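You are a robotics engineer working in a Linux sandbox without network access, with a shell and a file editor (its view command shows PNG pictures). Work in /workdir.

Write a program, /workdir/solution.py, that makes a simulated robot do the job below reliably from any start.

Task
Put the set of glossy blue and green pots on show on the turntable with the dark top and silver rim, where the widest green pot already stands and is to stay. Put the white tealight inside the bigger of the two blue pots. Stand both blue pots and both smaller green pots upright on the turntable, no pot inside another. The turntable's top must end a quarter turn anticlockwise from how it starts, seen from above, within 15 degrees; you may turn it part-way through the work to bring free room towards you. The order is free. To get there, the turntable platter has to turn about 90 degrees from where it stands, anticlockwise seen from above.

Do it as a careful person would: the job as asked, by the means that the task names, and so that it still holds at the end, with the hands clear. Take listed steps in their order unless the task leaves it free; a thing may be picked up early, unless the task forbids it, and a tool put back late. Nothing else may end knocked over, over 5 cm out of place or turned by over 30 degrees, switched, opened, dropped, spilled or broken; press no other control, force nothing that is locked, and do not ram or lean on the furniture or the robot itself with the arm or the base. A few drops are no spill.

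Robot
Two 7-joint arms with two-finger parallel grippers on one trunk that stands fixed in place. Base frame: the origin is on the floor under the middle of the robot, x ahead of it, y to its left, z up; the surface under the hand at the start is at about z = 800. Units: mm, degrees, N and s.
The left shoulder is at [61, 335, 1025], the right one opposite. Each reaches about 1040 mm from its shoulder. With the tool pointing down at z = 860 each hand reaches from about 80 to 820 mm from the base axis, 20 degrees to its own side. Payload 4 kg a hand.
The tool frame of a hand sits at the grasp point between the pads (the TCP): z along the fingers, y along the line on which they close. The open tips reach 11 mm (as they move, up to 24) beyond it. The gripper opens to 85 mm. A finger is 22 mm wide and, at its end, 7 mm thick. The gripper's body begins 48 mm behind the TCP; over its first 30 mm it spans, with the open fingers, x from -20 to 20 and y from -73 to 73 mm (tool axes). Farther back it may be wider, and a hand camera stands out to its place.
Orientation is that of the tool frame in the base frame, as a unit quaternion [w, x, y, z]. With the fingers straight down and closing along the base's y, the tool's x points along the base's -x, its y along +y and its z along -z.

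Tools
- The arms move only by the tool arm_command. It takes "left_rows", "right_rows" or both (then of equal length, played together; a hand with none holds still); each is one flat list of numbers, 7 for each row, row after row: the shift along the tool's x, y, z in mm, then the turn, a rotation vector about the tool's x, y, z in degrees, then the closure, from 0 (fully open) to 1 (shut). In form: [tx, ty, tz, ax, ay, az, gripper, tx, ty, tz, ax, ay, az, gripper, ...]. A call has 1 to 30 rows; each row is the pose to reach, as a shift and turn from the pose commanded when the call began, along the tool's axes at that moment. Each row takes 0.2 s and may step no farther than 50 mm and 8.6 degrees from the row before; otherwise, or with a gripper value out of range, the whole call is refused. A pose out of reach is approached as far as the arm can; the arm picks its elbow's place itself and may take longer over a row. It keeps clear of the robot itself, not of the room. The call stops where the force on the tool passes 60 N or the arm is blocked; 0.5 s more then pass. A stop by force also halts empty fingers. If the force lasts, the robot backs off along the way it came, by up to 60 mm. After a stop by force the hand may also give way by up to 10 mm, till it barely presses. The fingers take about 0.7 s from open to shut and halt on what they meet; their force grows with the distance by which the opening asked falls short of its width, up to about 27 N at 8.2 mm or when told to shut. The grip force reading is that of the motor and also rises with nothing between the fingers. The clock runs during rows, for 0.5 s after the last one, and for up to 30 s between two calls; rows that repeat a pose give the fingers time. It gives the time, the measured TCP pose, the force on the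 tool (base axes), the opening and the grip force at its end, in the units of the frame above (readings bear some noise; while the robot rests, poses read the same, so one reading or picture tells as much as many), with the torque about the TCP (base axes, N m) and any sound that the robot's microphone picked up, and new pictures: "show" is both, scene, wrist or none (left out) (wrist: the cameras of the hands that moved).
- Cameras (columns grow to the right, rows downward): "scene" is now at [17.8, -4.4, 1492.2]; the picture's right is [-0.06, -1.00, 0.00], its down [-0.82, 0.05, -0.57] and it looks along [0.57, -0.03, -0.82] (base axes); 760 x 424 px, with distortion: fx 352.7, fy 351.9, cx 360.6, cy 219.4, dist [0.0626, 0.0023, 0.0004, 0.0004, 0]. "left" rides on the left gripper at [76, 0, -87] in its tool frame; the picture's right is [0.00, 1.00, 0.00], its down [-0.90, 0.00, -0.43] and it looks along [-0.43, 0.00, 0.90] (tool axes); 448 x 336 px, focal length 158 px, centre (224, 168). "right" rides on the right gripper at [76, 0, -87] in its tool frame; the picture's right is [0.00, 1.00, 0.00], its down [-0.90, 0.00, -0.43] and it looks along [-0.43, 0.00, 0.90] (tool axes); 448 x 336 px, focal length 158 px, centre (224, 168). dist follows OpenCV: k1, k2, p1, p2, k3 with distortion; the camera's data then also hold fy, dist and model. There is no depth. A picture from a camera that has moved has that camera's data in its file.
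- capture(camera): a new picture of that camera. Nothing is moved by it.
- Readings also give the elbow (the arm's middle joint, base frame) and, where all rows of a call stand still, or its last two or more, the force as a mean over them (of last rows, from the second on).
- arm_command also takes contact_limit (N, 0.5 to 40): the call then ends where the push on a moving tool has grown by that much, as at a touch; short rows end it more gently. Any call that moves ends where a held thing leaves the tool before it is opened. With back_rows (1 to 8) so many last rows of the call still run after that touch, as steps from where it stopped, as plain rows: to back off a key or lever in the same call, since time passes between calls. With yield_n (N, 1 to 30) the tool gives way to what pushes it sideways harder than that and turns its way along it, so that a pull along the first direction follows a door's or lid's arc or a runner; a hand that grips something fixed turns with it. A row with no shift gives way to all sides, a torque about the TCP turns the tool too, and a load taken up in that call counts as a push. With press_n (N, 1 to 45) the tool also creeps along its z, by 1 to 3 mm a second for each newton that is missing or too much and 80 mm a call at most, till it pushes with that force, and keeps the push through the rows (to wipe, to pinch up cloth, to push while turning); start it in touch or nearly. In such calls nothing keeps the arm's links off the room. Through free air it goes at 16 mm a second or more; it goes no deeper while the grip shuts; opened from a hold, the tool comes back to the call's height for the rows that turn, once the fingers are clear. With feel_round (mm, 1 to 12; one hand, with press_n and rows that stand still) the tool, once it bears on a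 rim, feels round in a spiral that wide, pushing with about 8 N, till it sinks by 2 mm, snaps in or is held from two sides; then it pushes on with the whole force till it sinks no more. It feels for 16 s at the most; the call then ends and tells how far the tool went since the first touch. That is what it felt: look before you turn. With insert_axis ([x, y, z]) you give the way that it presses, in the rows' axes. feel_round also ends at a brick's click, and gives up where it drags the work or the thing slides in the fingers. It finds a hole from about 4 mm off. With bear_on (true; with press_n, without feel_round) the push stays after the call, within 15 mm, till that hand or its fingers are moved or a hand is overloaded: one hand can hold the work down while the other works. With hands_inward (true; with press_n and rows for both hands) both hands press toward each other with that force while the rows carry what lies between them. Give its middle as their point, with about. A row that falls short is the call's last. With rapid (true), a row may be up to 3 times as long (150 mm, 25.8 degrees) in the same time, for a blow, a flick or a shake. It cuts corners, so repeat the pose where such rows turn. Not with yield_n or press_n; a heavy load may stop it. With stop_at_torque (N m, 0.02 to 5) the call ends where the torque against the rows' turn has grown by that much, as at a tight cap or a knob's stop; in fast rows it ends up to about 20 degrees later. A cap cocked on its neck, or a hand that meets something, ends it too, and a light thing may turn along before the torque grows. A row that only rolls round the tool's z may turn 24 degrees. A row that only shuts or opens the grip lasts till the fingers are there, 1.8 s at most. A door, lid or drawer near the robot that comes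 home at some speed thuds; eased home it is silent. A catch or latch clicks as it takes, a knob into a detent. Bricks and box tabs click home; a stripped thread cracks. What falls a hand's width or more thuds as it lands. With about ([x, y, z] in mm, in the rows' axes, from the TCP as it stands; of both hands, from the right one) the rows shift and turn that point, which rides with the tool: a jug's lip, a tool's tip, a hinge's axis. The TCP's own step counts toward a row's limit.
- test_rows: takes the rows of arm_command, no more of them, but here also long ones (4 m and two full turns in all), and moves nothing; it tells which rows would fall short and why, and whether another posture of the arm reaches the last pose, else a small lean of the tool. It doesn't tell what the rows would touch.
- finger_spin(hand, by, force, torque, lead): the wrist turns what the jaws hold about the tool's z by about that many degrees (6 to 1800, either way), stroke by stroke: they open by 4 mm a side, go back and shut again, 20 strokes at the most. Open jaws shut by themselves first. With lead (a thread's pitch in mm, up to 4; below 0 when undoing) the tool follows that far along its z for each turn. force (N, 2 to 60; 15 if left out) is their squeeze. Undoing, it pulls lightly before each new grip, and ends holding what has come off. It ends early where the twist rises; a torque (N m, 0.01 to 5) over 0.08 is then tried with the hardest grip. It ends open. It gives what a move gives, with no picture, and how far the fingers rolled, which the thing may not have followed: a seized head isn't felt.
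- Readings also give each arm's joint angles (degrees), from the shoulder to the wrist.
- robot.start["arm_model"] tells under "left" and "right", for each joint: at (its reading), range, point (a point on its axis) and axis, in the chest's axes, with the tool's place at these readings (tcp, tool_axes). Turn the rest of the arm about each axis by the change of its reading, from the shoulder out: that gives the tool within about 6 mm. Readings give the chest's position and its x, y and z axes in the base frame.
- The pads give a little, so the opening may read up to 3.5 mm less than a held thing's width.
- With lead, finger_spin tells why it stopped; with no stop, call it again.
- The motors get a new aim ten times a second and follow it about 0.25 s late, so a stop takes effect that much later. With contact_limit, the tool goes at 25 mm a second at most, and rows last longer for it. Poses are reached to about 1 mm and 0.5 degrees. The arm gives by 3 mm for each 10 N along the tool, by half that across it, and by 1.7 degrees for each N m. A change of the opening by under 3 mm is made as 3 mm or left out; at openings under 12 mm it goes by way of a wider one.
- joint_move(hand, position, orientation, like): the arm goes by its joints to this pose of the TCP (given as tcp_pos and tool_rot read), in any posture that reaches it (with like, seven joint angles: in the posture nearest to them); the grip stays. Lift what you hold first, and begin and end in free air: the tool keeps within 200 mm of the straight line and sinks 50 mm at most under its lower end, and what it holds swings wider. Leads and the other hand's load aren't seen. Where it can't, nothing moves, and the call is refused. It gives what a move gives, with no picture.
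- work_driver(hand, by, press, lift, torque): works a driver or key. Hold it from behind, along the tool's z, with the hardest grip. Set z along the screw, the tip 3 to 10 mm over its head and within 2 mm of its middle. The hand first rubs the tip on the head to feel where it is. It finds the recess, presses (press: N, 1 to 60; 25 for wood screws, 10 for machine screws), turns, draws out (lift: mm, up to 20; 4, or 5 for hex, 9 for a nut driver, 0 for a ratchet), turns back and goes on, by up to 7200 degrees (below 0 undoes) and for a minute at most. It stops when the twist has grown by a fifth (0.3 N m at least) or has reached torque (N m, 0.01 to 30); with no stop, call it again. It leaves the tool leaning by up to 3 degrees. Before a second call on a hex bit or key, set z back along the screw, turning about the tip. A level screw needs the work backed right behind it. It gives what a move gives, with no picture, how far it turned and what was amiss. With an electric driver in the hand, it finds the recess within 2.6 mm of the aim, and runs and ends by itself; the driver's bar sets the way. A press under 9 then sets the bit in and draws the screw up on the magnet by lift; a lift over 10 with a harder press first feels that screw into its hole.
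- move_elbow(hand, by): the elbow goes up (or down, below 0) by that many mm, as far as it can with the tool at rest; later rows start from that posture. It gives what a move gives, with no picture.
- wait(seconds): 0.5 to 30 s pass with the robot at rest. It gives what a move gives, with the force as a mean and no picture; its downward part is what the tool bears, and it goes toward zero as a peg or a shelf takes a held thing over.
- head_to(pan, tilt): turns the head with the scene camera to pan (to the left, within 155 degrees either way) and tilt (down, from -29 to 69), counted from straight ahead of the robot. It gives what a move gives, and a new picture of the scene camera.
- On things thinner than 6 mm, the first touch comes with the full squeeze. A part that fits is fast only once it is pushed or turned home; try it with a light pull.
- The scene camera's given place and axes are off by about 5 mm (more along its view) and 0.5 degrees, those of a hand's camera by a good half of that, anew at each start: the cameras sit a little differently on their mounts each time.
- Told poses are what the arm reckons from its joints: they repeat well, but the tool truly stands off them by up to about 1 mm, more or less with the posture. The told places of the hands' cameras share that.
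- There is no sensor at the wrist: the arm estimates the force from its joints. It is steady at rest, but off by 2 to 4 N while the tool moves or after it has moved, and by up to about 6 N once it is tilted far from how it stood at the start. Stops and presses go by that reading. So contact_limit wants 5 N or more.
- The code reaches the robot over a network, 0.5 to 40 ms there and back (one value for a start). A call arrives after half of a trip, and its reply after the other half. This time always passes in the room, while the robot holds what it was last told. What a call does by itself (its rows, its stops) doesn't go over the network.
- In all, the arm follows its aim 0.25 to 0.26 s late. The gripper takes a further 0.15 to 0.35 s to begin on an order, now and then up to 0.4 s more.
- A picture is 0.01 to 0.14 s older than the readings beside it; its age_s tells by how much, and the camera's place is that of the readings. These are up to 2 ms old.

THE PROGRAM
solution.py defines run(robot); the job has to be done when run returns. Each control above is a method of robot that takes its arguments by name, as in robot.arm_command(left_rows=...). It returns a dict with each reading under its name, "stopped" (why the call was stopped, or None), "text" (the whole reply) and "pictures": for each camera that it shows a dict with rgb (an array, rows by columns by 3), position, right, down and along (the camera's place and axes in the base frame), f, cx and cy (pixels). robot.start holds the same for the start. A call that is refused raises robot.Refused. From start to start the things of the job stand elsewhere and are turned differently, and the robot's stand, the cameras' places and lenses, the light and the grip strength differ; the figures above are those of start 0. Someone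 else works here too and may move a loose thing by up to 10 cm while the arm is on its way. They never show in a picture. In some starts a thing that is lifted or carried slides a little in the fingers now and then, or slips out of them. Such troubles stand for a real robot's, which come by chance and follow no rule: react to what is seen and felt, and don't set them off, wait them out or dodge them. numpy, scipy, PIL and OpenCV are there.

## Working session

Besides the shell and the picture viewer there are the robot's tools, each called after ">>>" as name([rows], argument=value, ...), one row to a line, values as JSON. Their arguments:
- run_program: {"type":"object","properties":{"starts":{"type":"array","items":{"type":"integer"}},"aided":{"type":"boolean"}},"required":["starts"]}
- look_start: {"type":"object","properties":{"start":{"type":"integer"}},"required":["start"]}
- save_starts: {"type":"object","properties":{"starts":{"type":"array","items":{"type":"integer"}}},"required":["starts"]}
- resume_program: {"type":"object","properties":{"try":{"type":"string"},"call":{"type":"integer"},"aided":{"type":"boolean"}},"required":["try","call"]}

Start 0 reads:
time_s: 0.0
left_tcp_pos: [439.1, 137.5, 1128.1]
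left_tool_rot: [0.001, -0.001, 1.0, -0.001]
left_force: [0.0, 0.0, 0.0]
left_moment: [0.0, 0.0, 0.0]
left_gripper_width: 85.2
left_grasp_force: 0.1
left_joint angles: [8.0, 17.3, -27.3, 72.8, 7.8, 91.6, 146.0]
left_elbow: [181.7, 319.0, 1427.0]
right_tcp_pos: [409.9, -208.0, 1142.0]
right_tool_rot: [0.0, 0.0, 1.0, 0.0]
right_force: [0.0, 0.0, 0.0]
right_moment: [0.0, 0.0, 0.0]
right_gripper_width: 85.2
right_grasp_force: 0.1
right_joint angles: [-25.2, 14.6, -58.8, 79.2, 12.4, 93.0, 147.9]
right_elbow: [147.9, -380.9, 1432.8]
chest position: [0.2, -0.0, 1024.9]
chest axes: [[1.0, 0.0, 0.0], [0.0, 1.0, 0.0], [0.0, 0.0, 1.0]]
head pan, tilt: [-3.5, 55.2]
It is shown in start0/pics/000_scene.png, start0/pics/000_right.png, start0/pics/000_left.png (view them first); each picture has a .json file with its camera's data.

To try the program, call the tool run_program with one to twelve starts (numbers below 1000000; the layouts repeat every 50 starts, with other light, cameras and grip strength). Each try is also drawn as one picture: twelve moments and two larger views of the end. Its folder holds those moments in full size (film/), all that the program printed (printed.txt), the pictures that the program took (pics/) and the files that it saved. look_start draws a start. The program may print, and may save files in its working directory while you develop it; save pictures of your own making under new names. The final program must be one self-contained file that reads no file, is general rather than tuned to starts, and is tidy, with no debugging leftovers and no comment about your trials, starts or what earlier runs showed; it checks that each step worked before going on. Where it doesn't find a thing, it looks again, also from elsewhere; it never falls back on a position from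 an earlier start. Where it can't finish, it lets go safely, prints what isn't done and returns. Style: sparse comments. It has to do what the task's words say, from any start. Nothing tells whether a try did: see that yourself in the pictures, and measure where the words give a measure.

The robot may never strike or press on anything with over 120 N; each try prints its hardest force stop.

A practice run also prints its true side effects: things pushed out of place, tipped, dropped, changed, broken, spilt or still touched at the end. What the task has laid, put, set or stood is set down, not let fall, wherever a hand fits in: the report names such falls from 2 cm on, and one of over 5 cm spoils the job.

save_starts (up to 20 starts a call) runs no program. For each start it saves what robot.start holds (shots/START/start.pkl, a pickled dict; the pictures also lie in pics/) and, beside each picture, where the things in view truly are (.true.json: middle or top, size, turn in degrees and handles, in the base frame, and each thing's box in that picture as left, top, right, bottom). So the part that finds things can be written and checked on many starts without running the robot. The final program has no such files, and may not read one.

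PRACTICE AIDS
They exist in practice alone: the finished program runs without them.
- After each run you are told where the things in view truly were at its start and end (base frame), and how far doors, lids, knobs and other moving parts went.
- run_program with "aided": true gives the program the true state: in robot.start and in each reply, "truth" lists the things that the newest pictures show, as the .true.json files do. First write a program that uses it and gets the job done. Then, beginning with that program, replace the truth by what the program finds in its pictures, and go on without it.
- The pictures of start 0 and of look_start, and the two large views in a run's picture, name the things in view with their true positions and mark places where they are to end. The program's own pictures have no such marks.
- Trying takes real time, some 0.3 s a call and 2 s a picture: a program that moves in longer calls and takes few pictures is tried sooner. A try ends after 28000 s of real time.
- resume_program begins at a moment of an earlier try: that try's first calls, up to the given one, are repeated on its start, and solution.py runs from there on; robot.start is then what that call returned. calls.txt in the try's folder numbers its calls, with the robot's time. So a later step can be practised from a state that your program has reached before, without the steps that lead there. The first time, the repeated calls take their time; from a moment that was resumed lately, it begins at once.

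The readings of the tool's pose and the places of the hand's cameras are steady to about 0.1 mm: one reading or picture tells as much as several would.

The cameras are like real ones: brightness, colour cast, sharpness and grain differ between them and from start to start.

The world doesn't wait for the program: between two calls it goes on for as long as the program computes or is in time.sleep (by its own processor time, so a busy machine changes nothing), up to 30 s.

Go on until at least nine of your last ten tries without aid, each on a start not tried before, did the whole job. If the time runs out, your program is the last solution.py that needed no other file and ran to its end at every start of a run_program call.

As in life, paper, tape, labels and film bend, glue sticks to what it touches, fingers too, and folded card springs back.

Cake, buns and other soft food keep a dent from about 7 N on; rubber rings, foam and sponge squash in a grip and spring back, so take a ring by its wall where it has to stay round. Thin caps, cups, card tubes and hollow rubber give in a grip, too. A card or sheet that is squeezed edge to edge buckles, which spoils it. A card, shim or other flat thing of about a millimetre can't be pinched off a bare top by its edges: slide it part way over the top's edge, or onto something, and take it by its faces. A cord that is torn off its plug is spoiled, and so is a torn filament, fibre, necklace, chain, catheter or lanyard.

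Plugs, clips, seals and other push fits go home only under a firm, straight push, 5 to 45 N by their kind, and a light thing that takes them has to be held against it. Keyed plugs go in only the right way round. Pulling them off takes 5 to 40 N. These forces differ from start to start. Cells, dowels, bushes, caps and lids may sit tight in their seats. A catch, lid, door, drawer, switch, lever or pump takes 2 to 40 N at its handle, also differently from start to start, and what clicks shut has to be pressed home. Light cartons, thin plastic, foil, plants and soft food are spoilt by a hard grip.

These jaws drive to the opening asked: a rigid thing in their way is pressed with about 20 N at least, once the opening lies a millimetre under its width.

```bash
cd /workdir; ls -laR . | head -50; cat start0/pics/*.json; nproc; free -g; python3 -c "import cv2, scipy, numpy; print(cv2.__version__, scipy.__version__, numpy.__version__)"; pip list 2>/dev/null
```

```text
.:
total 16
drwxr-xr-x  4 agent agent 4096 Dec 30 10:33 .
drwxr-xr-x 22 root  root  4096 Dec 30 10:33 ..
drwxr-xr-x  2 agent agent 4096 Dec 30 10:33 pics
drwxr-xr-x  3 agent agent 4096 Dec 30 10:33 start0

./pics:
total 8
drwxr-xr-x 2 agent agent 4096 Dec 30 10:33 .
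drwxr-xr-x 4 agent agent 4096 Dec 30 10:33 ..

./start0:
total 12
drwxr-xr-x 3 agent agent 4096 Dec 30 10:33 .
drwxr-xr-x 4 agent agent 4096 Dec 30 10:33 ..
drwxr-xr-x 2 agent agent 4096 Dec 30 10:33 pics

./start0/pics:
total 880
drwxr-xr-x 2 agent agent   4096 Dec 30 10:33 .
drwxr-xr-x 3 agent agent   4096 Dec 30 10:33 ..
-rw-r--r-- 1 agent agent    194 Jan  1  1970 000_left.json
-rw-r--r-- 1 agent agent 236252 Jan  1  1970 000_left.png
-rw-r--r-- 1 agent agent    193 Jan  1  1970 000_right.json
-rw-r--r-- 1 agent agent 202830 Jan  1  1970 000_right.png
-rw-r--r-- 1 agent agent    269 Jan  1  1970 000_scene.json
-rw-r--r-- 1 agent agent 435359 Jan  1  1970 000_scene.png
{"position": [363.1, 137.9, 1213.6], "right": [-0.0004, 1.0, -0.0029], "down": [0.9021, 0.0016, 0.4316], "along": [0.4316, -0.0024, -0.9021], "f": 158.3, "cx": 224.0, "cy": 168.0, "age_s": 0.02}{"position": [334.1, -208.1, 1228.2], "right": [0.0002, 1.0, -0.0004], "down": [0.9025, -0.0, 0.4307], "along": [0.4307, -0.0004, -0.9025], "f": 158.3, "cx": 224.0, "cy": 168.0, "age_s": 0.034}{"position": [17.8, -4.4, 1492.2], "right": [-0.0606, -0.9982, 0.0], "down": [-0.8194, 0.0497, -0.571], "along": [0.57, -0.0346, -0.8209], "f": 352.7, "cx": 360.6, "cy": 219.4, "fy": 351.9, "dist": [0.0626, 0.0023, 0.0004, 0.0004, 0], "model": "radial", "age_s": 0.041}2
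               total        used        free      shared  buff/cache   available
Mem:               3           0           3           0           0           3
Swap:              0           0           0
4.12.0 1.16.1 2.3.5
```

View /workdir/start0/pics/000_scene.png

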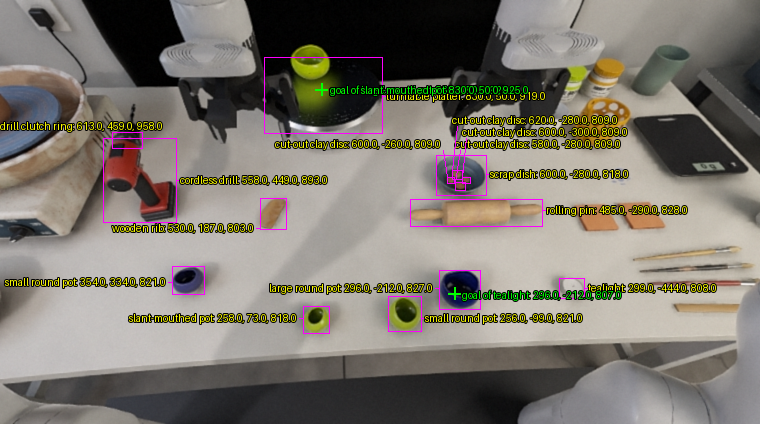

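View /workdir/start0/pics/000_right.png

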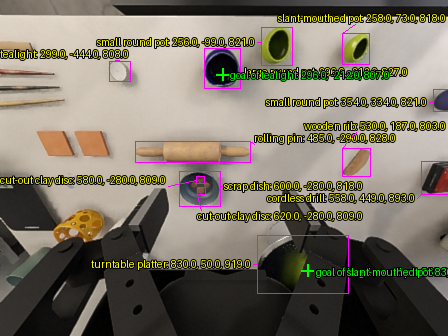

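View /workdir/start0/pics/000_left.png

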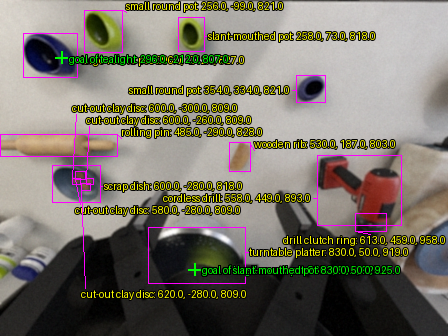

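>>> save_starts(starts=[0,1,2,3,4,5,6,7,8,9,10,11,12,13,14,15,16,17,18,19])

```text
shots/0: start.pkl, pics/000_scene.true.json, pics/000_right.true.json, pics/000_left.true.json
shots/1: start.pkl, pics/000_scene.true.json, pics/000_right.true.json, pics/000_left.true.json
shots/2: start.pkl, pics/000_scene.true.json, pics/000_right.true.json, pics/000_left.true.json
shots/3: start.pkl, pics/000_scene.true.json, pics/000_right.true.json, pics/000_left.true.json
shots/4: start.pkl, pics/000_scene.true.json, pics/000_right.true.json, pics/000_left.true.json
shots/5: start.pkl, pics/000_scene.true.json, pics/000_right.true.json, pics/000_left.true.json
shots/6: start.pkl, pics/000_scene.true.json, pics/000_right.true.json, pics/000_left.true.json
shots/7: start.pkl, pics/000_scene.true.json, pics/000_right.true.json, pics/000_left.true.json
shots/8: start.pkl, pics/000_scene.true.json, pics/000_right.true.json, pics/000_left.true.json
shots/9: start.pkl, pics/000_scene.true.json, pics/000_right.true.json, pics/000_left.true.json
shots/10: start.pkl, pics/000_scene.true.json, pics/000_right.true.json, pics/000_left.true.json
shots/11: start.pkl, pics/000_scene.true.json, pics/000_right.true.json, pics/000_left.true.json
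shots/12: start.pkl, pics/000_scene.true.json, pics/000_right.true.json, pics/000_left.true.json
shots/13: start.pkl, pics/000_scene.true.json, pics/000_right.true.json, pics/000_left.true.json
shots/14: start.pkl, pics/000_scene.true.json, pics/000_right.true.json, pics/000_left.true.json
shots/15: start.pkl, pics/000_scene.true.json, pics/000_right.true.json, pics/000_left.true.json
shots/16: start.pkl, pics/000_scene.true.json, pics/000_right.true.json, pics/000_left.true.json
shots/17: start.pkl, pics/000_scene.true.json, pics/000_right.true.json, pics/000_left.true.json
shots/18: start.pkl, pics/000_scene.true.json, pics/000_right.true.json, pics/000_left.true.json
shots/19: start.pkl, pics/000_scene.true.json, pics/000_right.true.json, pics/000_left.true.json
```

>>> look_start(start=1)

```text
time_s: 0.0
left_tcp_pos: [357.1, 117.0, 1154.5]
left_tool_rot: [0.0, 0.001, 1.0, 0.0]
left_force: [0.0, 0.0, 0.0]
left_moment: [0.0, 0.0, 0.0]
left_gripper_width: 85.3
left_grasp_force: 0.1
left_joint angles: [34.6, 7.1, -0.9, 78.9, 0.1, 94.0, 144.5]
left_elbow: [105.9, 305.1, 1442.0]
right_tcp_pos: [426.7, -170.4, 1140.0]
right_tool_rot: [0.0, 0.0, 1.0, 0.0]
right_force: [0.0, 0.0, 0.0]
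right_moment: [0.0, 0.0, 0.0]
right_gripper_width: 85.3
right_grasp_force: 0.0
right_joint angles: [-6.1, 15.7, -41.2, 74.8, 10.3, 93.2, 146.6]
right_elbow: [169.1, -349.0, 1430.9]
chest position: [0.2, 0.1, 1024.8]
chest axes: [[1.0, 0.0, 0.0], [0.0, 1.0, 0.0], [0.0, 0.0, 1.0]]
head pan, tilt: [3.7, 54.6]
pictures: runs/002_start1/pics/000_scene.png, runs/002_start1/pics/000_right.png, runs/002_start1/pics/000_left.png
```

```bash
cd /workdir; ls; ls shots/0 shots/0/pics; cat shots/0/pics/000_scene.true.json; python3 -c "
import pickle
d=pickle.load(open('shots/0/start.pkl','rb'))
for k,v in d.items():
    if k!='pictures': print(k,':',v)
for k,v in d['pictures'].items(): print(k,{a:(b if a!='rgb' else b.shape) for a,b in v.items()})
"
```

```text
pics
runs
shots
start0
shots/0:
pics
start.pkl

shots/0/pics:
000_left.json
000_left.png
000_left.true.json
000_right.json
000_right.png
000_right.true.json
000_scene.json
000_scene.png
000_scene.true.json
{"time_s": 0.0, "things": [{"name": "tealight", "centre": [299.0, -444.0, 808.0], "size": [38.0, 38.0, 17.0], "yaw": -136.0, "tilt": 0, "foot_top_z": [800.0, 817.0], "box": [559, 278, 584, 298]}, {"name": "large round pot", "centre": [296.0, -212.0, 827.0], "size": [74.0, 78.0, 54.0], "yaw": -24.0, "tilt": 0, "foot_top_z": [800.0, 854.0], "box": [439, 270, 480, 309]}, {"name": "top of the turntable", "top": [830.0, 50.0, 925.0], "size": [200.0, 200.0], "yaw": -90.0}, {"name": "small round pot", "centre": [256.0, -99.0, 821.0], "size": [62.0, 63.0, 41.0], "yaw": 11.0, "tilt": 0, "foot_top_z": [800.0, 841.0], "box": [388, 296, 421, 331]}, {"name": "small round pot", "centre": [354.0, 334.0, 821.0], "size": [56.0, 54.0, 42.0], "yaw": 91.0, "tilt": 0, "foot_top_z": [800.0, 842.0], "box": [172, 266, 204, 294]}, {"name": "turntable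 platter", "centre": [830.0, 50.0, 919.0], "handles": [[682.0, 50.0, 919.0]], "moves": "turns", "axis": [0.0, 0.0, 1.0], "pivot": [830.0, 50.0, 925.0], "now": -0.0, "shut_open": [0.0, 90.0], "box": [264, 57, 382, 133]}, {"name": "slant-mouthed pot", "centre": [258.0, 73.0, 818.0], "size": [50.0, 50.0, 36.0], "yaw": 42.0, "tilt": 0, "foot_top_z": [800.0, 836.0], "box": [303, 306, 329, 333]}, {"name": "rolling pin", "centre": [485.0, -290.0, 828.0], "size": [300.0, 55.0, 55.0], "yaw": -90.0, "tilt": 0, "foot_top_z": [800.0, 855.0], "handles": [[485.0, -180.0, 828.0], [485.0, -400.0, 827.0]], "box": [410, 199, 542, 226]}, {"name": "wooden rib", "centre": [530.0, 187.0, 803.0], "size": [88.0, 44.0, 7.0], "yaw": -20.0, "tilt": 0, "foot_top_z": [800.0, 807.0], "box": [260, 198, 286, 229]}, {"name": "cut-out clay disc", "centre": [580.0, -280.0, 809.0], "size": [24.0, 24.0, 5.0], "yaw": -90.0, "tilt": 0, "foot_top_z": [807.0, 812.0], "box": [455, 182, 465, 190]}, {"name": "cut-out clay disc", "centre": [600.0, -260.0, 809.0], "size": [18.0, 18.0, 5.0], "yaw": -90.0, "tilt": 0, "foot_top_z": [807.0, 812.0], "box": [447, 177, 454, 183]}, {"name": "scrap dish", "centre": [600.0, -280.0, 818.0], "size": [120.0, 117.0, 36.0], "yaw": -90.0, "tilt": 0, "foot_top_z": [800.0, 836.0], "box": [436, 155, 486, 195]}, {"name": "cut-out clay disc", "centre": [600.0, -300.0, 809.0], "size": [18.0, 18.0, 5.0], "yaw": -90.0, "tilt": 0, "foot_top_z": [807.0, 812.0], "box": [462, 177, 470, 183]}, {"name": "cut-out clay disc", "centre": [620.0, -280.0, 809.0], "size": [24.0, 24.0, 5.0], "yaw": -90.0, "tilt": 0, "foot_top_z": [807.0, 812.0], "box": [452, 170, 462, 179]}, {"name": "drill clutch ring", "centre": [613.0, 459.0, 958.0], "moves": "turns", "axis": [-0.98, -0.17, 0.0], "pivot": [614.0, 459.0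, 958.0], "now": 320.4, "shut_open": [0.0, 320.0], "box": [112, 132, 142, 148]}, {"name": "cordless drill", "centre": [558.0, 449.0, 893.0], "size": [126.0, 62.0, 186.0], "yaw": 10.0, "tilt": 0, "foot_top_z": [800.0, 985.0], "box": [103, 138, 176, 222]}]}stopped : None
text : time_s: 0.0
left_tcp_pos: [439.1, 137.5, 1128.1]
left_tool_rot: [0.001, -0.001, 1.0, -0.001]
left_force: [0.0, 0.0, 0.0]
left_moment: [0.0, 0.0, 0.0]
left_gripper_width: 85.2
left_grasp_force: 0.1
left_joint angles: [8.0, 17.3, -27.3, 72.8, 7.8, 91.6, 146.0]
left_elbow: [181.7, 319.0, 1427.0]
right_tcp_pos: [409.9, -208.0, 1142.0]
right_tool_rot: [0.0, 0.0, 1.0, 0.0]
right_force: [0.0, 0.0, 0.0]
right_moment: [0.0, 0.0, 0.0]
right_gripper_width: 85.2
right_grasp_force: 0.1
right_joint angles: [-25.2, 14.6, -58.8, 79.2, 12.4, 93.0, 147.9]
right_elbow: [147.9, -380.9, 1432.8]
chest position: [0.2, -0.0, 1024.9]
chest axes: [[1.0, 0.0, 0.0], [0.0, 1.0, 0.0], [0.0, 0.0, 1.0]]
head pan, tilt: [-3.5, 55.2]
time_s : 0.0
left_tcp_pos : [439.1, 137.5, 1128.1]
left_tool_rot : [0.001, -0.001, 1.0, -0.001]
left_force : [0.0, 0.0, 0.0]
left_moment : [0.0, 0.0, 0.0]
left_gripper_width : 85.2
left_grasp_force : 0.1
left_joint angles : [8.0, 17.3, -27.3, 72.8, 7.8, 91.6, 146.0]
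left_elbow : [181.7, 319.0, 1427.0]
right_tcp_pos : [409.9, -208.0, 1142.0]
right_tool_rot : [0.0, 0.0, 1.0, 0.0]
right_force : [0.0, 0.0, 0.0]
right_moment : [0.0, 0.0, 0.0]
right_gripper_width : 85.2
right_grasp_force : 0.1
right_joint angles : [-25.2, 14.6, -58.8, 79.2, 12.4, 93.0, 147.9]
right_elbow : [147.9, -380.9, 1432.8]
chest position : [0.2, -0.0, 1024.9]
chest axes : [[1.0, 0.0, 0.0], [0.0, 1.0, 0.0], [0.0, 0.0, 1.0]]
head pan, tilt : [-3.5, 55.2]
arm_model : {'left': {'at': [8.01, 17.27, -27.26, 72.84, 7.78, 91.57, 145.95], 'range': [[-175.0, 175.0], [-126.0, 126.0], [-175.0, 175.0], [2.0, 145.0], [-175.0, 175.0], [-117.0, 117.0], [-175.0, 175.0]], 'point': [[60.0, 330.0, -128.4], [60.7, 335.3, 0.0], [123.5, 332.9, 200.9], [181.8, 319.0, 402.7], [351.0, 197.4, 409.7], [438.7, 138.1, 412.8], [438.9, 137.6, 245.4]], 'axis': [[0.0, 0.0, -1.0], [0.1393, 0.9903, 0.0], [0.294, -0.0414, 0.9549], [0.5569, 0.8194, -0.136], [0.829, -0.5585, 0.0296], [0.5588, 0.8293, -0.0007], [0.0015, -0.0019, -1.0]], 'slides': [False, False, False, False, False, False, False], 'tcp': [439.1, 137.3, 103.3], 'tool_axes': [[-1.0, -0.0013, -0.0015], [-0.0013, 1.0, -0.0019], [0.0015, -0.0019, -1.0]]}, 'right': {'at': [-25.21, 14.59, -58.83, 79.2, 12.45, 93.02, 147.9], 'range': [[-175.0, 175.0], [-126.0, 126.0], [-175.0, 175.0], [2.0, 145.0], [-175.0, 175.0], [-117.0, 117.0], [-175.0, 175.0]], 'point': [[60.0, -330.0, -128.4], [57.7, -334.9, 0.0], [103.0, -363.2, 203.6], [147.5, -380.5, 408.6], [320.5, -264.7, 421.0], [410.0, -208.3, 426.7], [409.9, -208.0, 259.2]], 'axis': [[0.0, 0.0, 1.0], [0.4259, 0.9048, 0.0], [-0.228, 0.1073, -0.9677], [-0.5288, 0.8209, 0.2156], [-0.8458, -0.5309, -0.0532], [-0.5316, 0.847, 0.0003], [-0.0004, -0.0006, 1.0]], 'slides': [False, False, False, False, False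, False, False], 'tcp': [410.0, -207.9, 117.2], 'tool_axes': [[-1.0, -0.0003, -0.0004], [-0.0003, 1.0, 0.0006], [0.0004, 0.0006, -1.0]]}}
scene {'position': array([  17.8,   -4.4, 1492.2]), 'right': array([-0.0606, -0.9982,  0.    ]), 'down': array([-0.8194,  0.0497, -0.571 ]), 'along': array([ 0.57  , -0.0346, -0.8209]), 'f': 352.7, 'cx': 360.6, 'cy': 219.4, 'fy': 351.9, 'dist': array([0.0626, 0.0023, 0.0004, 0.0004, 0.    ]), 'model': 'radial', 'age_s': 0.041, 'rgb': (424, 760, 3)}
right {'position': array([ 334.1, -208.1, 1228.2]), 'right': array([ 2.e-04,  1.e+00, -4.e-04]), 'down': array([ 0.9025, -0.    ,  0.4307]), 'along': array([ 4.307e-01, -4.000e-04, -9.025e-01]), 'f': 158.3, 'cx': 224.0, 'cy': 168.0, 'age_s': 0.034, 'rgb': (336, 448, 3)}
left {'position': array([ 363.1,  137.9, 1213.6]), 'right': array([-4.0e-04,  1.0e+00, -2.9e-03]), 'down': array([0.9021, 0.0016, 0.4316]), 'along': array([ 0.4316, -0.0024, -0.9021]), 'f': 158.3, 'cx': 224.0, 'cy': 168.0, 'age_s': 0.02, 'rgb': (336, 448, 3)}
```

View /workdir/runs/002_start1/pics/000_scene.png

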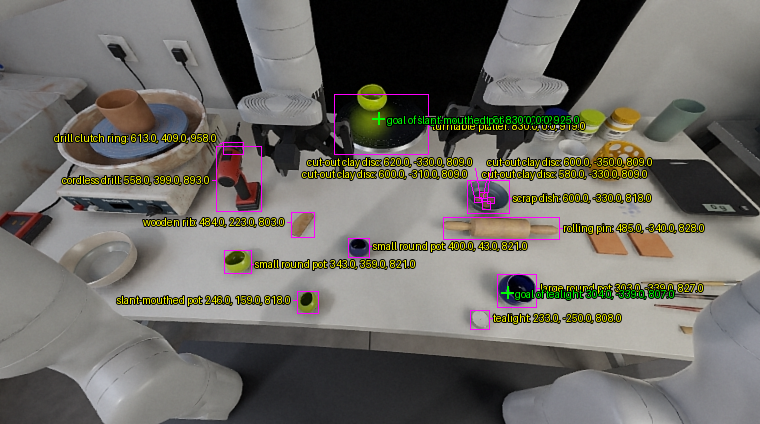

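>>> save_starts(starts=[20,21,22,23,24,25,26,27,28,29])

```text
shots/20: start.pkl, pics/000_scene.true.json, pics/000_right.true.json, pics/000_left.true.json
shots/21: start.pkl, pics/000_scene.true.json, pics/000_right.true.json, pics/000_left.true.json
shots/22: start.pkl, pics/000_scene.true.json, pics/000_right.true.json, pics/000_left.true.json
shots/23: start.pkl, pics/000_scene.true.json, pics/000_right.true.json, pics/000_left.true.json
shots/24: start.pkl, pics/000_scene.true.json, pics/000_right.true.json, pics/000_left.true.json
shots/25: start.pkl, pics/000_scene.true.json, pics/000_right.true.json, pics/000_left.true.json
shots/26: start.pkl, pics/000_scene.true.json, pics/000_right.true.json, pics/000_left.true.json
shots/27: start.pkl, pics/000_scene.true.json, pics/000_right.true.json, pics/000_left.true.json
shots/28: start.pkl, pics/000_scene.true.json, pics/000_right.true.json, pics/000_left.true.json
shots/29: start.pkl, pics/000_scene.true.json, pics/000_right.true.json, pics/000_left.true.json
```

```bash
cd /workdir; cat > dump.py <<'E'
import json,pickle,glob,sys,numpy as np
for s in range(30):
    try: d=pickle.load(open(f'shots/{s}/start.pkl','rb'))
    except: continue
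    T={}
    for c in ['scene','left','right']:
        for t in json.load(open(f'shots/{s}/pics/000_{c}.true.json'))['things']:
            T[(t['name'],tuple(t.get('centre',t.get('top'))))]=t
    print('---',s,d['head pan, tilt'],d['pictures']['scene']['f'],d['pictures']['left']['f'],d['pictures']['left']['rgb'].shape)
    for (n,c),t in T.items():
        if 'disc' in n or 'clutch' in n or 'top of' in n: continue
        print('   ',n,c,t.get('size'),t.get('yaw'),t.get('now',''))
E
python3 dump.py | head -150
```

```text
--- 0 [-3.5, 55.2] 352.7 158.3 (336, 448, 3)
    tealight (299.0, -444.0, 808.0) [38.0, 38.0, 17.0] -136.0 
    large round pot (296.0, -212.0, 827.0) [74.0, 78.0, 54.0] -24.0 
    small round pot (256.0, -99.0, 821.0) [62.0, 63.0, 41.0] 11.0 
    small round pot (354.0, 334.0, 821.0) [56.0, 54.0, 42.0] 91.0 
    turntable platter (830.0, 50.0, 919.0) None None -0.0
    slant-mouthed pot (258.0, 73.0, 818.0) [50.0, 50.0, 36.0] 42.0 
    rolling pin (485.0, -290.0, 828.0) [300.0, 55.0, 55.0] -90.0 
    wooden rib (530.0, 187.0, 803.0) [88.0, 44.0, 7.0] -20.0 
    scrap dish (600.0, -280.0, 818.0) [120.0, 117.0, 36.0] -90.0 
    cordless drill (558.0, 449.0, 893.0) [126.0, 62.0, 186.0] 10.0 
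--- 1 [3.7, 54.6] 281.1 158.3 (336, 448, 3)
    tealight (233.0, -250.0, 808.0) [38.0, 38.0, 17.0] 169.0 
    large round pot (303.0, -339.0, 827.0) [74.0, 78.0, 54.0] -145.0 
    small round pot (343.0, 359.0, 821.0) [62.0, 63.0, 41.0] 110.0 
    small round pot (400.0, 43.0, 821.0) [56.0, 54.0, 42.0] -108.0 
    turntable platter (830.0, 0.0, 919.0) None None -0.0
    slant-mouthed pot (246.0, 159.0, 818.0) [50.0, 50.0, 36.0] 67.0 
    rolling pin (485.0, -340.0, 828.0) [300.0, 55.0, 55.0] -90.0 
    wooden rib (484.0, 223.0, 803.0) [88.0, 44.0, 7.0] -20.0 
    scrap dish (600.0, -330.0, 818.0) [120.0, 117.0, 36.0] -90.0 
    cordless drill (558.0, 399.0, 893.0) [126.0, 62.0, 186.0] 10.0 
--- 2 [20.5, 57.9] 255.1 158.3 (336, 448, 3)
    tealight (452.0, -257.0, 808.0) [38.0, 38.0, 17.0] 74.0 
    large round pot (347.0, -133.0, 827.0) [74.0, 78.0, 54.0] 30.0 
    small round pot (345.0, 9.0, 821.0) [62.0, 63.0, 41.0] 3.0 
    small round pot (339.0, 265.0, 821.0) [56.0, 54.0, 42.0] 14.0 
    turntable platter (880.0, 0.0, 919.0) None None -0.0
    slant-mouthed pot (487.0, 80.0, 818.0) [50.0, 50.0, 36.0] 3.0 
    wooden rib (468.0, 222.0, 803.0) [88.0, 44.0, 7.0] -20.0 
    rolling pin (535.0, -340.0, 828.0) [300.0, 55.0, 55.0] -90.0 
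--- 3 [-17.0, 56.8] 296.7 158.3 (336, 448, 3)
    tealight (222.0, -510.0, 808.0) [38.0, 38.0, 17.0] 130.0 
    large round pot (346.0, -607.0, 827.0) [74.0, 78.0, 54.0] 34.0 
    small round pot (385.0, -22.0, 821.0) [62.0, 63.0, 41.0] -20.0 
    small round pot (262.0, 95.0, 821.0) [56.0, 54.0, 42.0] 34.0 
    turntable platter (830.0, -50.0, 919.0) None None -0.0
    slant-mouthed pot (370.0, -299.0, 818.0) [50.0, 50.0, 36.0] -140.0 
    wooden rib (530.0, 0.0, 803.0) [88.0, 44.0, 7.0] -20.0 
    drill direction selector (568.0, 354.0, 932.0) None None 4.0
    drill trigger (587.0, 354.0, 915.0) None None -0.0
    drill chuck with its bit (650.0, 365.0, 958.0) None None 0.0
    cordless drill (558.0, 349.0, 893.0) [126.0, 62.0, 186.0] 10.0 
    rolling pin (485.0, -390.0, 828.0) [300.0, 55.0, 55.0] -90.0 
    wide round pot (903.0, -17.0, 952.0) [99.0, 95.0, 54.0] -98.0 
    turntable base (830.0, -50.0, 851.0) [188.0, 188.0, 102.0] -90.0 
--- 4 [-14.4, 54.5] 292.3 158.3 (336, 448, 3)
    tealight (419.0, -232.0, 808.0) [38.0, 38.0, 17.0] 119.0 
    large round pot (278.0, -310.0, 827.0) [74.0, 78.0, 54.0] 84.0 
    small round pot (395.0, 267.0, 821.0) [62.0, 63.0, 41.0] 160.0 
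    small round pot (425.0, -52.0, 821.0) [56.0, 54.0, 42.0] 113.0 
    turntable platter (830.0, 50.0, 919.0) None None -0.0
    slant-mouthed pot (274.0, 4.0, 818.0) [50.0, 50.0, 36.0] -169.0 
    rolling pin (485.0, -290.0, 828.0) [300.0, 55.0, 55.0] -90.0 
    scrap dish (600.0, -280.0, 818.0) [120.0, 117.0, 36.0] -90.0 
    wooden rib (530.0, 135.0, 803.0) [88.0, 44.0, 7.0] -20.0 
--- 5 [5.2, 55.1] 302.3 158.3 (336, 448, 3)
    tealight (383.0, -80.0, 808.0) [38.0, 38.0, 17.0] 146.0 
    large round pot (293.0, -104.0, 827.0) [74.0, 78.0, 54.0] -155.0 
    small round pot (271.0, 38.0, 821.0) [62.0, 63.0, 41.0] -17.0 
    small round pot (267.0, 162.0, 821.0) [56.0, 54.0, 42.0] 104.0 
    turntable platter (830.0, 50.0, 919.0) None None -0.0
    slant-mouthed pot (382.0, -238.0, 818.0) [50.0, 50.0, 36.0] 161.0 
    wooden rib (530.0, 243.0, 803.0) [88.0, 44.0, 7.0] -20.0 
    rolling pin (485.0, -290.0, 828.0) [300.0, 55.0, 55.0] -90.0 
    cordless drill (558.0, 449.0, 893.0) [126.0, 62.0, 186.0] 10.0 
    drill chuck with its bit (650.0, 465.0, 958.0) None None 0.0
    scrap dish (600.0, -280.0, 818.0) [120.0, 117.0, 36.0] -90.0 
--- 6 [-8.1, 48.6] 263.1 158.3 (336, 448, 3)
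    tealight (401.0, -329.0, 808.0) [38.0, 38.0, 17.0] 88.0 
    large round pot (366.0, -64.0, 827.0) [74.0, 78.0, 54.0] 5.0 
    small round pot (470.0, -17.0, 821.0) [62.0, 63.0, 41.0] 3.0 
    small round pot (347.0, 383.0, 821.0) [56.0, 54.0, 42.0] 31.0 
    turntable platter (930.0, 0.0, 919.0) None None -0.0
    slant-mouthed pot (467.0, 78.0, 818.0) [50.0, 50.0, 36.0] -75.0 
    wooden rib (521.0, 222.0, 803.0) [88.0, 44.0, 7.0] -20.0 
    cordless drill (658.0, 399.0, 893.0) [126.0, 62.0, 186.0] 10.0 
    drill chuck with its bit (750.0, 415.0, 958.0) None None 0.0
--- 7 [-20.3, 56.2] 341.0 158.3 (336, 448, 3)
    tealight (252.0, -168.0, 808.0) [38.0, 38.0, 17.0] -125.0 
    large round pot (349.0, -396.0, 827.0) [74.0, 78.0, 54.0] 122.0 
    small round pot (257.0, 130.0, 821.0) [62.0, 63.0, 41.0] 17.0 
    small round pot (336.0, 250.0, 821.0) [56.0, 54.0, 42.0] 64.0 
    turntable platter (830.0, 0.0, 919.0) None None -0.0
    slant-mouthed pot (351.0, 144.0, 818.0) [50.0, 50.0, 36.0] 135.0 
    rolling pin (485.0, -340.0, 828.0) [300.0, 55.0, 55.0] -90.0 
    wooden rib (566.0, 222.0, 803.0) [88.0, 44.0, 7.0] -20.0 
    cordless drill (558.0, 399.0, 893.0) [126.0, 62.0, 186.0] 10.0 
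    drill trigger (587.0, 404.0, 915.0) None None -0.0
--- 8 [-31.0, 60.2] 343.6 158.3 (336, 448, 3)
    tealight (408.0, -528.0, 808.0) [38.0, 38.0, 17.0] 146.0 
    large round pot (293.0, -494.0, 827.0) [74.0, 78.0, 54.0] -105.0 
    small round pot (267.0, -73.0, 821.0) [62.0, 63.0, 41.0] 47.0 
    small round pot (247.0, 96.0, 821.0) [56.0, 54.0, 42.0] -8.0 
    turntable platter (830.0, -50.0, 919.0) None None -0.0
    slant-mouthed pot (441.0, -161.0, 818.0) [50.0, 50.0, 36.0] -120.0 
    rolling pin (485.0, -390.0, 828.0) [300.0, 55.0, 55.0] -90.0 
    wooden rib (530.0, -1.0, 803.0) [88.0, 44.0, 7.0] -20.0 
    drill direction selector (568.0, 354.0, 932.0) None None 4.0
--- 9 [-4.2, 52.3] 348.4 158.3 (336, 448, 3)
    tealight (282.0, -505.0, 808.0) [38.0, 38.0, 17.0] 147.0 
    large round pot (237.0, -311.0, 827.0) [74.0, 78.0, 54.0] -158.0 
    small round pot (394.0, 154.0, 821.0) [62.0, 63.0, 41.0] -137.0 
    small round pot (270.0, 279.0, 821.0) [56.0, 54.0, 42.0] 22.0 
    turntable platter (830.0, 0.0, 919.0) None None -0.0
    slant-mouthed pot (314.0, -205.0, 818.0) [50.0, 50.0, 36.0] 24.0 
    rolling pin (485.0, -340.0, 828.0) [300.0, 55.0, 55.0] -90.0 
    scrap dish (600.0, -330.0, 818.0) [120.0, 117.0, 36.0] -90.0 
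    bisque test tile (470.0, -620.0, 804.0) [70.0, 70.0, 9.0] -90.0 
    wooden rib (591.0, 222.0, 803.0) [88.0, 44.0, 7.0] -20.0 
--- 10 [-27.9, 57.8] 351.2 158.3 (336, 448, 3)
    tealight (364.0, -546.0, 808.0) [38.0, 38.0, 17.0] 11.0 
    large round pot (332.0, -349.0, 827.0) [74.0, 78.0, 54.0] 170.0 
    small round pot (335.0, -48.0, 821.0) [62.0, 63.0, 41.0] 27.0 
    small round pot (492.0, -47.0, 821.0) [56.0, 54.0, 42.0] 171.0 
    turntable platter (880.0, 0.0, 919.0) None None -0.0
    slant-mouthed pot (315.0, -246.0, 818.0) [50.0, 50.0, 36.0] 169.0 
    rolling pin (535.0, -340.0, 828.0) [300.0, 55.0, 55.0] -90.0 
    wooden rib (580.0, 55.0, 803.0) [88.0, 44.0, 7.0] -20.0 
    scrap dish (650.0, -330.0, 818.0) [120.0, 117.0, 36.0] -90.0 
--- 11 [-0.2, 56.6] 319.7 158.3 (336, 448, 3)
    tealight (358.0, -381.0, 808.0) [38.0, 38.0, 17.0] 52.0 
    large round pot (306.0, -191.0, 827.0) [74.0, 78.0, 54.0] 83.0 
    small round pot (464.0, -77.0, 821.0) [62.0, 63.0, 41.0] 57.0 
    small round pot (294.0, 278.0, 821.0) [56.0, 54.0, 42.0] -31.0 
    turntable platter (880.0, 0.0, 919.0) None None -0.0
    slant-mouthed pot (403.0, 17.0, 818.0) [50.0, 50.0, 36.0] -170.0 
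    wooden rib (533.0, 222.0, 803.0) [88.0, 44.0, 7.0] -20.0 
    rolling pin (535.0, -340.0, 828.0) [300.0, 55.0, 55.0] -90.0 
    cordless drill (608.0, 399.0, 893.0) [126.0, 62.0, 186.0] 10.0 
    drill chuck with its bit (700.0, 415.0, 958.0) None None 0.0
    scrap dish (650.0, -330.0, 818.0) [120.0, 117.0, 36.0] -90.0 
--- 12 [4.1, 53.4] 323.6 158.3 (336, 448, 3)
    tealight (279.0, -69.0, 808.0) [38.0, 38.0, 17.0] -106.0 
    large round pot (395.0, -21.0, 827.0) [74.0, 78.0, 54.0] 174.0 
    small round pot (356.0, 245.0, 821.0) [62.0, 63.0, 41.0] -132.0 
    small round pot (452.0, 391.0, 821.0) [56.0, 54.0, 42.0] -81.0 
    turntable platter (880.0, 50.0, 919.0) None None -0.0
    slant-mouthed pot (495.0, 175.0, 818.0) [50.0, 50.0, 36.0] -62.0 
    drill trigger (637.0, 454.0, 915.0) None None -0.0
    cordless drill (608.0, 449.0, 893.0) [126.0, 62.0, 186.0] 10.0 
    rolling pin (535.0, -290.0, 828.0) [300.0, 55.0, 55.0] -90.0 
    wooden rib (580.0, 325.0, 803.0) [88.0, 44.0, 7.0] -20.0 
    drill chuck with its bit (700.0, 465.0, 958.0) None None 0.0
--- 13 [-25.5, 57.8] 308.1 158.3 (336, 448, 3)
    tealight (399.0, -516.0, 808.0) [38.0, 38.0, 17.0] -135.0 
    large round pot (379.0, -229.0, 827.0) [74.0, 78.0, 54.0] 179.0 
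    small round pot (369.0, 30.0, 821.0) [62.0, 63.0, 41.0] 61.0 
    small round pot (269.0, 11.0, 821.0) [56.0, 54.0, 42.0] 24.0 
    turntable platter (830.0, 0.0, 919.0) None None -0.0
```

```bash
cd /workdir; mkdir -p v; python3 -c "
import pickle,cv2,numpy as np
ims=[pickle.load(open(f'shots/{s}/start.pkl','rb'))['pictures']['scene']['rgb'] for s in range(12)]
cv2.imwrite('v/a.png',np.vstack([np.hstack(ims[i:i+2]) for i in range(0,6,2)])[...,::-1])
cv2.imwrite('v/b.png',np.vstack([np.hstack(ims[i:i+2]) for i in range(6,12,2)])[...,::-1])
cv2.imwrite('v/c.png',cv2.resize(ims[0][20:360,150:620],None,fx=3,fy=3,interpolation=cv2.INTER_CUBIC)[...,::-1])
"
```

```text
(no output)
```

View /workdir/v/a.png

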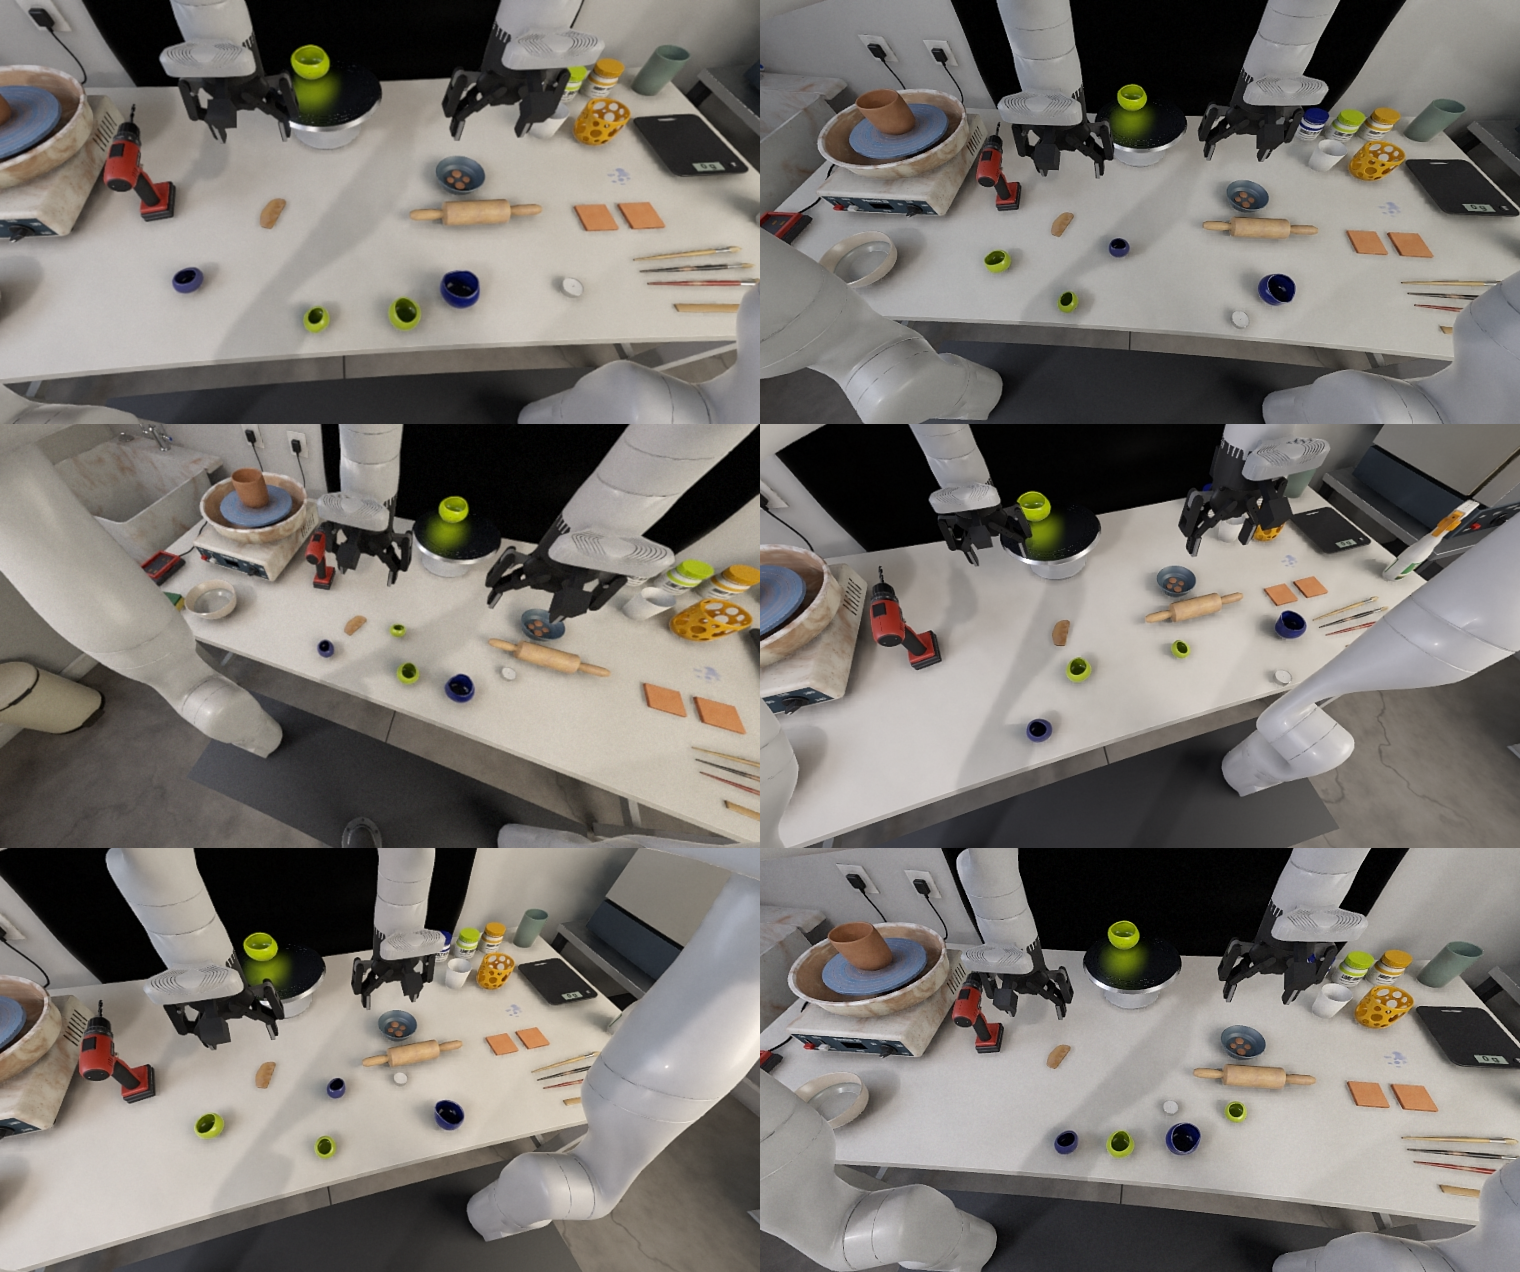

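View /workdir/v/c.png

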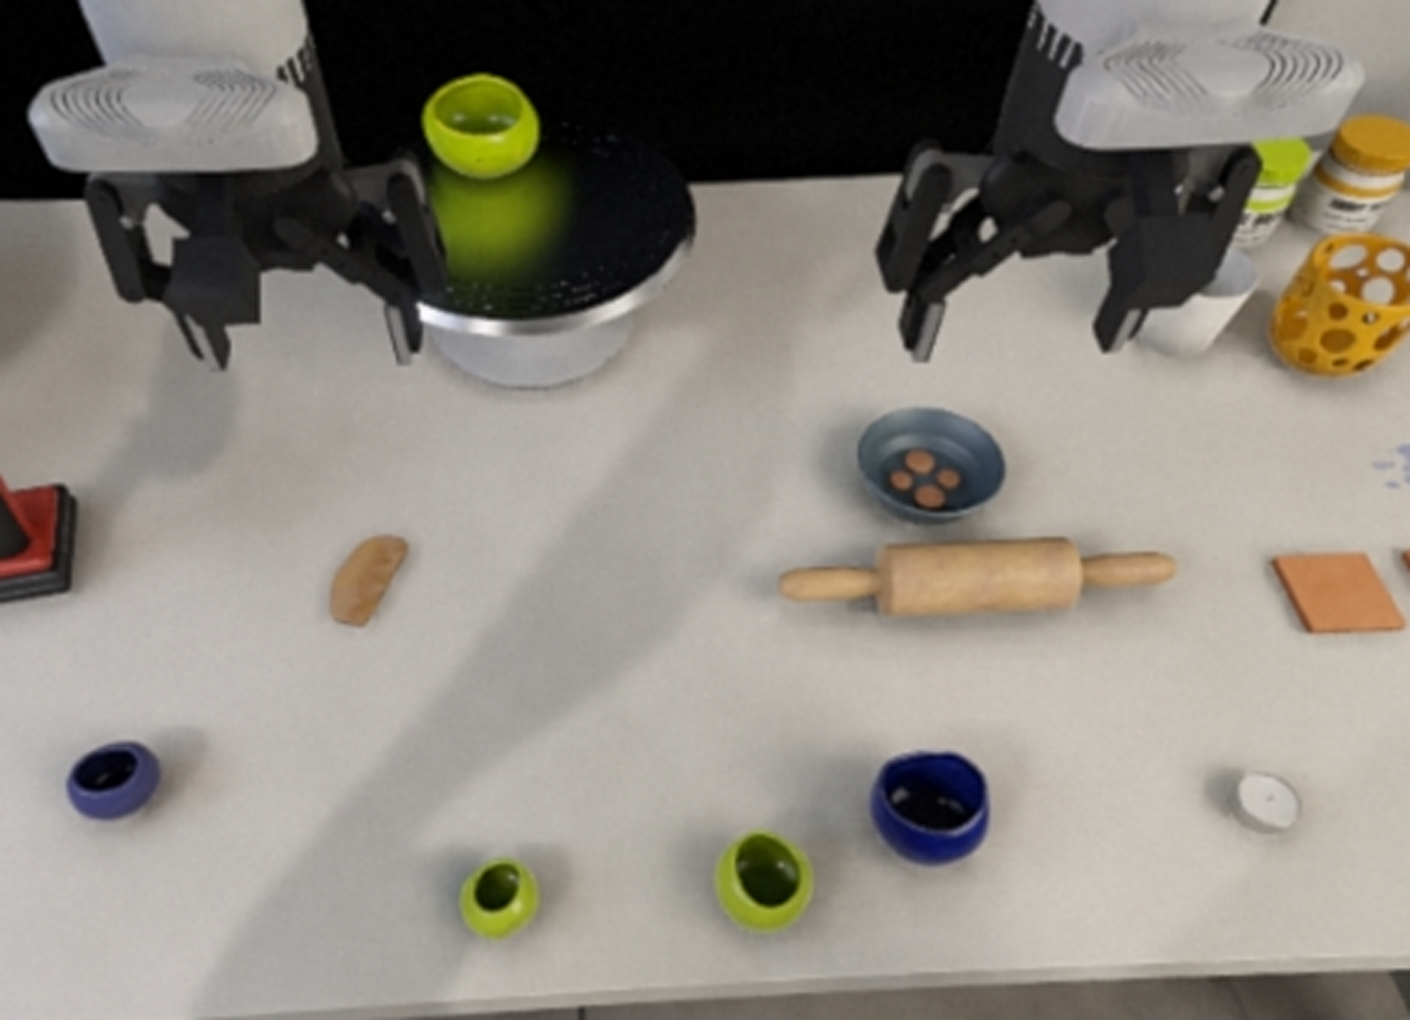

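```bash
cd /workdir; cat > dump.py <<'E'
import json,pickle,glob,sys,numpy as np
def truth(s):
    T={}
    for c in ['scene','left','right']:
        for t in json.load(open(f'shots/{s}/pics/000_{c}.true.json'))['things']:
            n=t['name']
            if n=='small round pot': n='green' if t['size'][0]>60 else 'sblue'
            n={'large round pot':'bblue','slant-mouthed pot':'slant','wide round pot':'wide','turntable platter':'tt','tealight':'tea'}.get(n,n)
            T[n]=t
    return T
if __name__=='__main__':
  for s in range(30):
    d=pickle.load(open(f'shots/{s}/start.pkl','rb'))
    T=truth(s)
    print(s,' '.join(f"{n}:{[int(v) for v in T[n]['centre'][:2]]}" for n in ['tt','wide','tea','bblue','sblue','green','slant'] if n in T), T['tt']['centre'][2], {tuple(T[n]['size']) for n in ['tea','bblue','sblue','green','slant'] if n in T}=={(38,38,17),(74,78,54),(62,63,41),(56,54,42),(50,50,36)},int(d['pictures']['scene']['f']))
E
python3 dump.py
```

```text
0 tt:[830, 50] tea:[299, -444] bblue:[296, -212] sblue:[354, 334] green:[256, -99] slant:[258, 73] 919.0 True 352
1 tt:[830, 0] tea:[233, -250] bblue:[303, -339] sblue:[400, 43] green:[343, 359] slant:[246, 159] 919.0 True 281
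2 tt:[880, 0] tea:[452, -257] bblue:[347, -133] sblue:[339, 265] green:[345, 9] slant:[487, 80] 919.0 True 255
3 tt:[830, -50] wide:[903, -17] tea:[222, -510] bblue:[346, -607] sblue:[262, 95] green:[385, -22] slant:[370, -299] 919.0 True 296
4 tt:[830, 50] tea:[419, -232] bblue:[278, -310] sblue:[425, -52] green:[395, 267] slant:[274, 4] 919.0 True 292
5 tt:[830, 50] tea:[383, -80] bblue:[293, -104] sblue:[267, 162] green:[271, 38] slant:[382, -238] 919.0 True 302
6 tt:[930, 0] tea:[401, -329] bblue:[366, -64] sblue:[347, 383] green:[470, -17] slant:[467, 78] 919.0 True 263
7 tt:[830, 0] tea:[252, -168] bblue:[349, -396] sblue:[336, 250] green:[257, 130] slant:[351, 144] 919.0 True 341
8 tt:[830, -50] tea:[408, -528] bblue:[293, -494] sblue:[247, 96] green:[267, -73] slant:[441, -161] 919.0 True 343
9 tt:[830, 0] tea:[282, -505] bblue:[237, -311] sblue:[270, 279] green:[394, 154] slant:[314, -205] 919.0 True 348
10 tt:[880, 0] tea:[364, -546] bblue:[332, -349] sblue:[492, -47] green:[335, -48] slant:[315, -246] 919.0 True 351
11 tt:[880, 0] tea:[358, -381] bblue:[306, -191] sblue:[294, 278] green:[464, -77] slant:[403, 17] 919.0 True 319
12 tt:[880, 50] tea:[279, -69] bblue:[395, -21] sblue:[452, 391] green:[356, 245] slant:[495, 175] 919.0 True 323
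13 tt:[830, 0] tea:[399, -516] bblue:[379, -229] sblue:[269, 11] green:[369, 30] slant:[272, -178] 919.0 True 308
14 tt:[880, 0] tea:[313, -351] bblue:[432, -245] sblue:[321, 501] green:[383, 250] slant:[343, 66] 919.0 True 289
15 tt:[880, 0] tea:[340, -518] bblue:[319, -124] sblue:[346, 214] green:[285, 96] slant:[439, 82] 919.0 True 298
16 tt:[830, 50] tea:[369, -432] bblue:[336, -197] sblue:[282, 228] green:[250, 134] slant:[248, -308] 919.0 True 263
17 tt:[780, -50] wide:[853, -17] tea:[275, -582] bblue:[318, -354] sblue:[232, -165] green:[216, -74] slant:[350, -476] 919.0 True 341
18 tt:[830, 50] tea:[251, -427] bblue:[269, -235] sblue:[234, 12] green:[292, 162] slant:[268, -64] 919.0 True 306
19 tt:[880, 0] tea:[310, -275] bblue:[481, 40] sblue:[366, 89] green:[338, 280] slant:[281, -126] 919.0 True 310
20 tt:[880, 50] tea:[275, -161] bblue:[312, -254] sblue:[369, 181] green:[290, -70] slant:[487, -83] 919.0 True 280
21 tt:[830, 0] tea:[401, -219] bblue:[260, -174] sblue:[432, 366] green:[266, 129] slant:[451, 107] 919.0 True 331
22 tt:[830, -50] tea:[406, -473] bblue:[325, 30] sblue:[299, 232] green:[445, 52] slant:[238, -226] 919.0 True 351
23 tt:[830, 0] tea:[356, -209] bblue:[245, -339] sblue:[314, 407] green:[360, 160] slant:[406, 1] 919.0 True 294
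24 tt:[880, 0] tea:[309, -224] bblue:[307, -12] sblue:[312, 500] green:[350, 354] slant:[490, -132] 919.0 True 285
25 tt:[880, 0] tea:[365, -394] bblue:[389, -183] sblue:[377, 319] green:[302, 214] slant:[327, -68] 919.0 True 286
26 tt:[780, 0] tea:[210, -446] bblue:[221, -230] sblue:[283, 134] green:[291, -15] slant:[336, -246] 919.0 True 324
27 tt:[880, 0] tea:[466, -235] bblue:[350, -262] sblue:[298, 497] green:[316, 152] slant:[494, 126] 919.0 True 317
28 tt:[830, 0] tea:[280, -303] bblue:[379, -144] sblue:[295, 480] green:[258, 59] slant:[248, -102] 919.0 True 272
29 tt:[830, 0] tea:[354, -502] bblue:[337, -126] sblue:[443, 194] green:[373, 10] slant:[240, -11] 919.0 True 345
```

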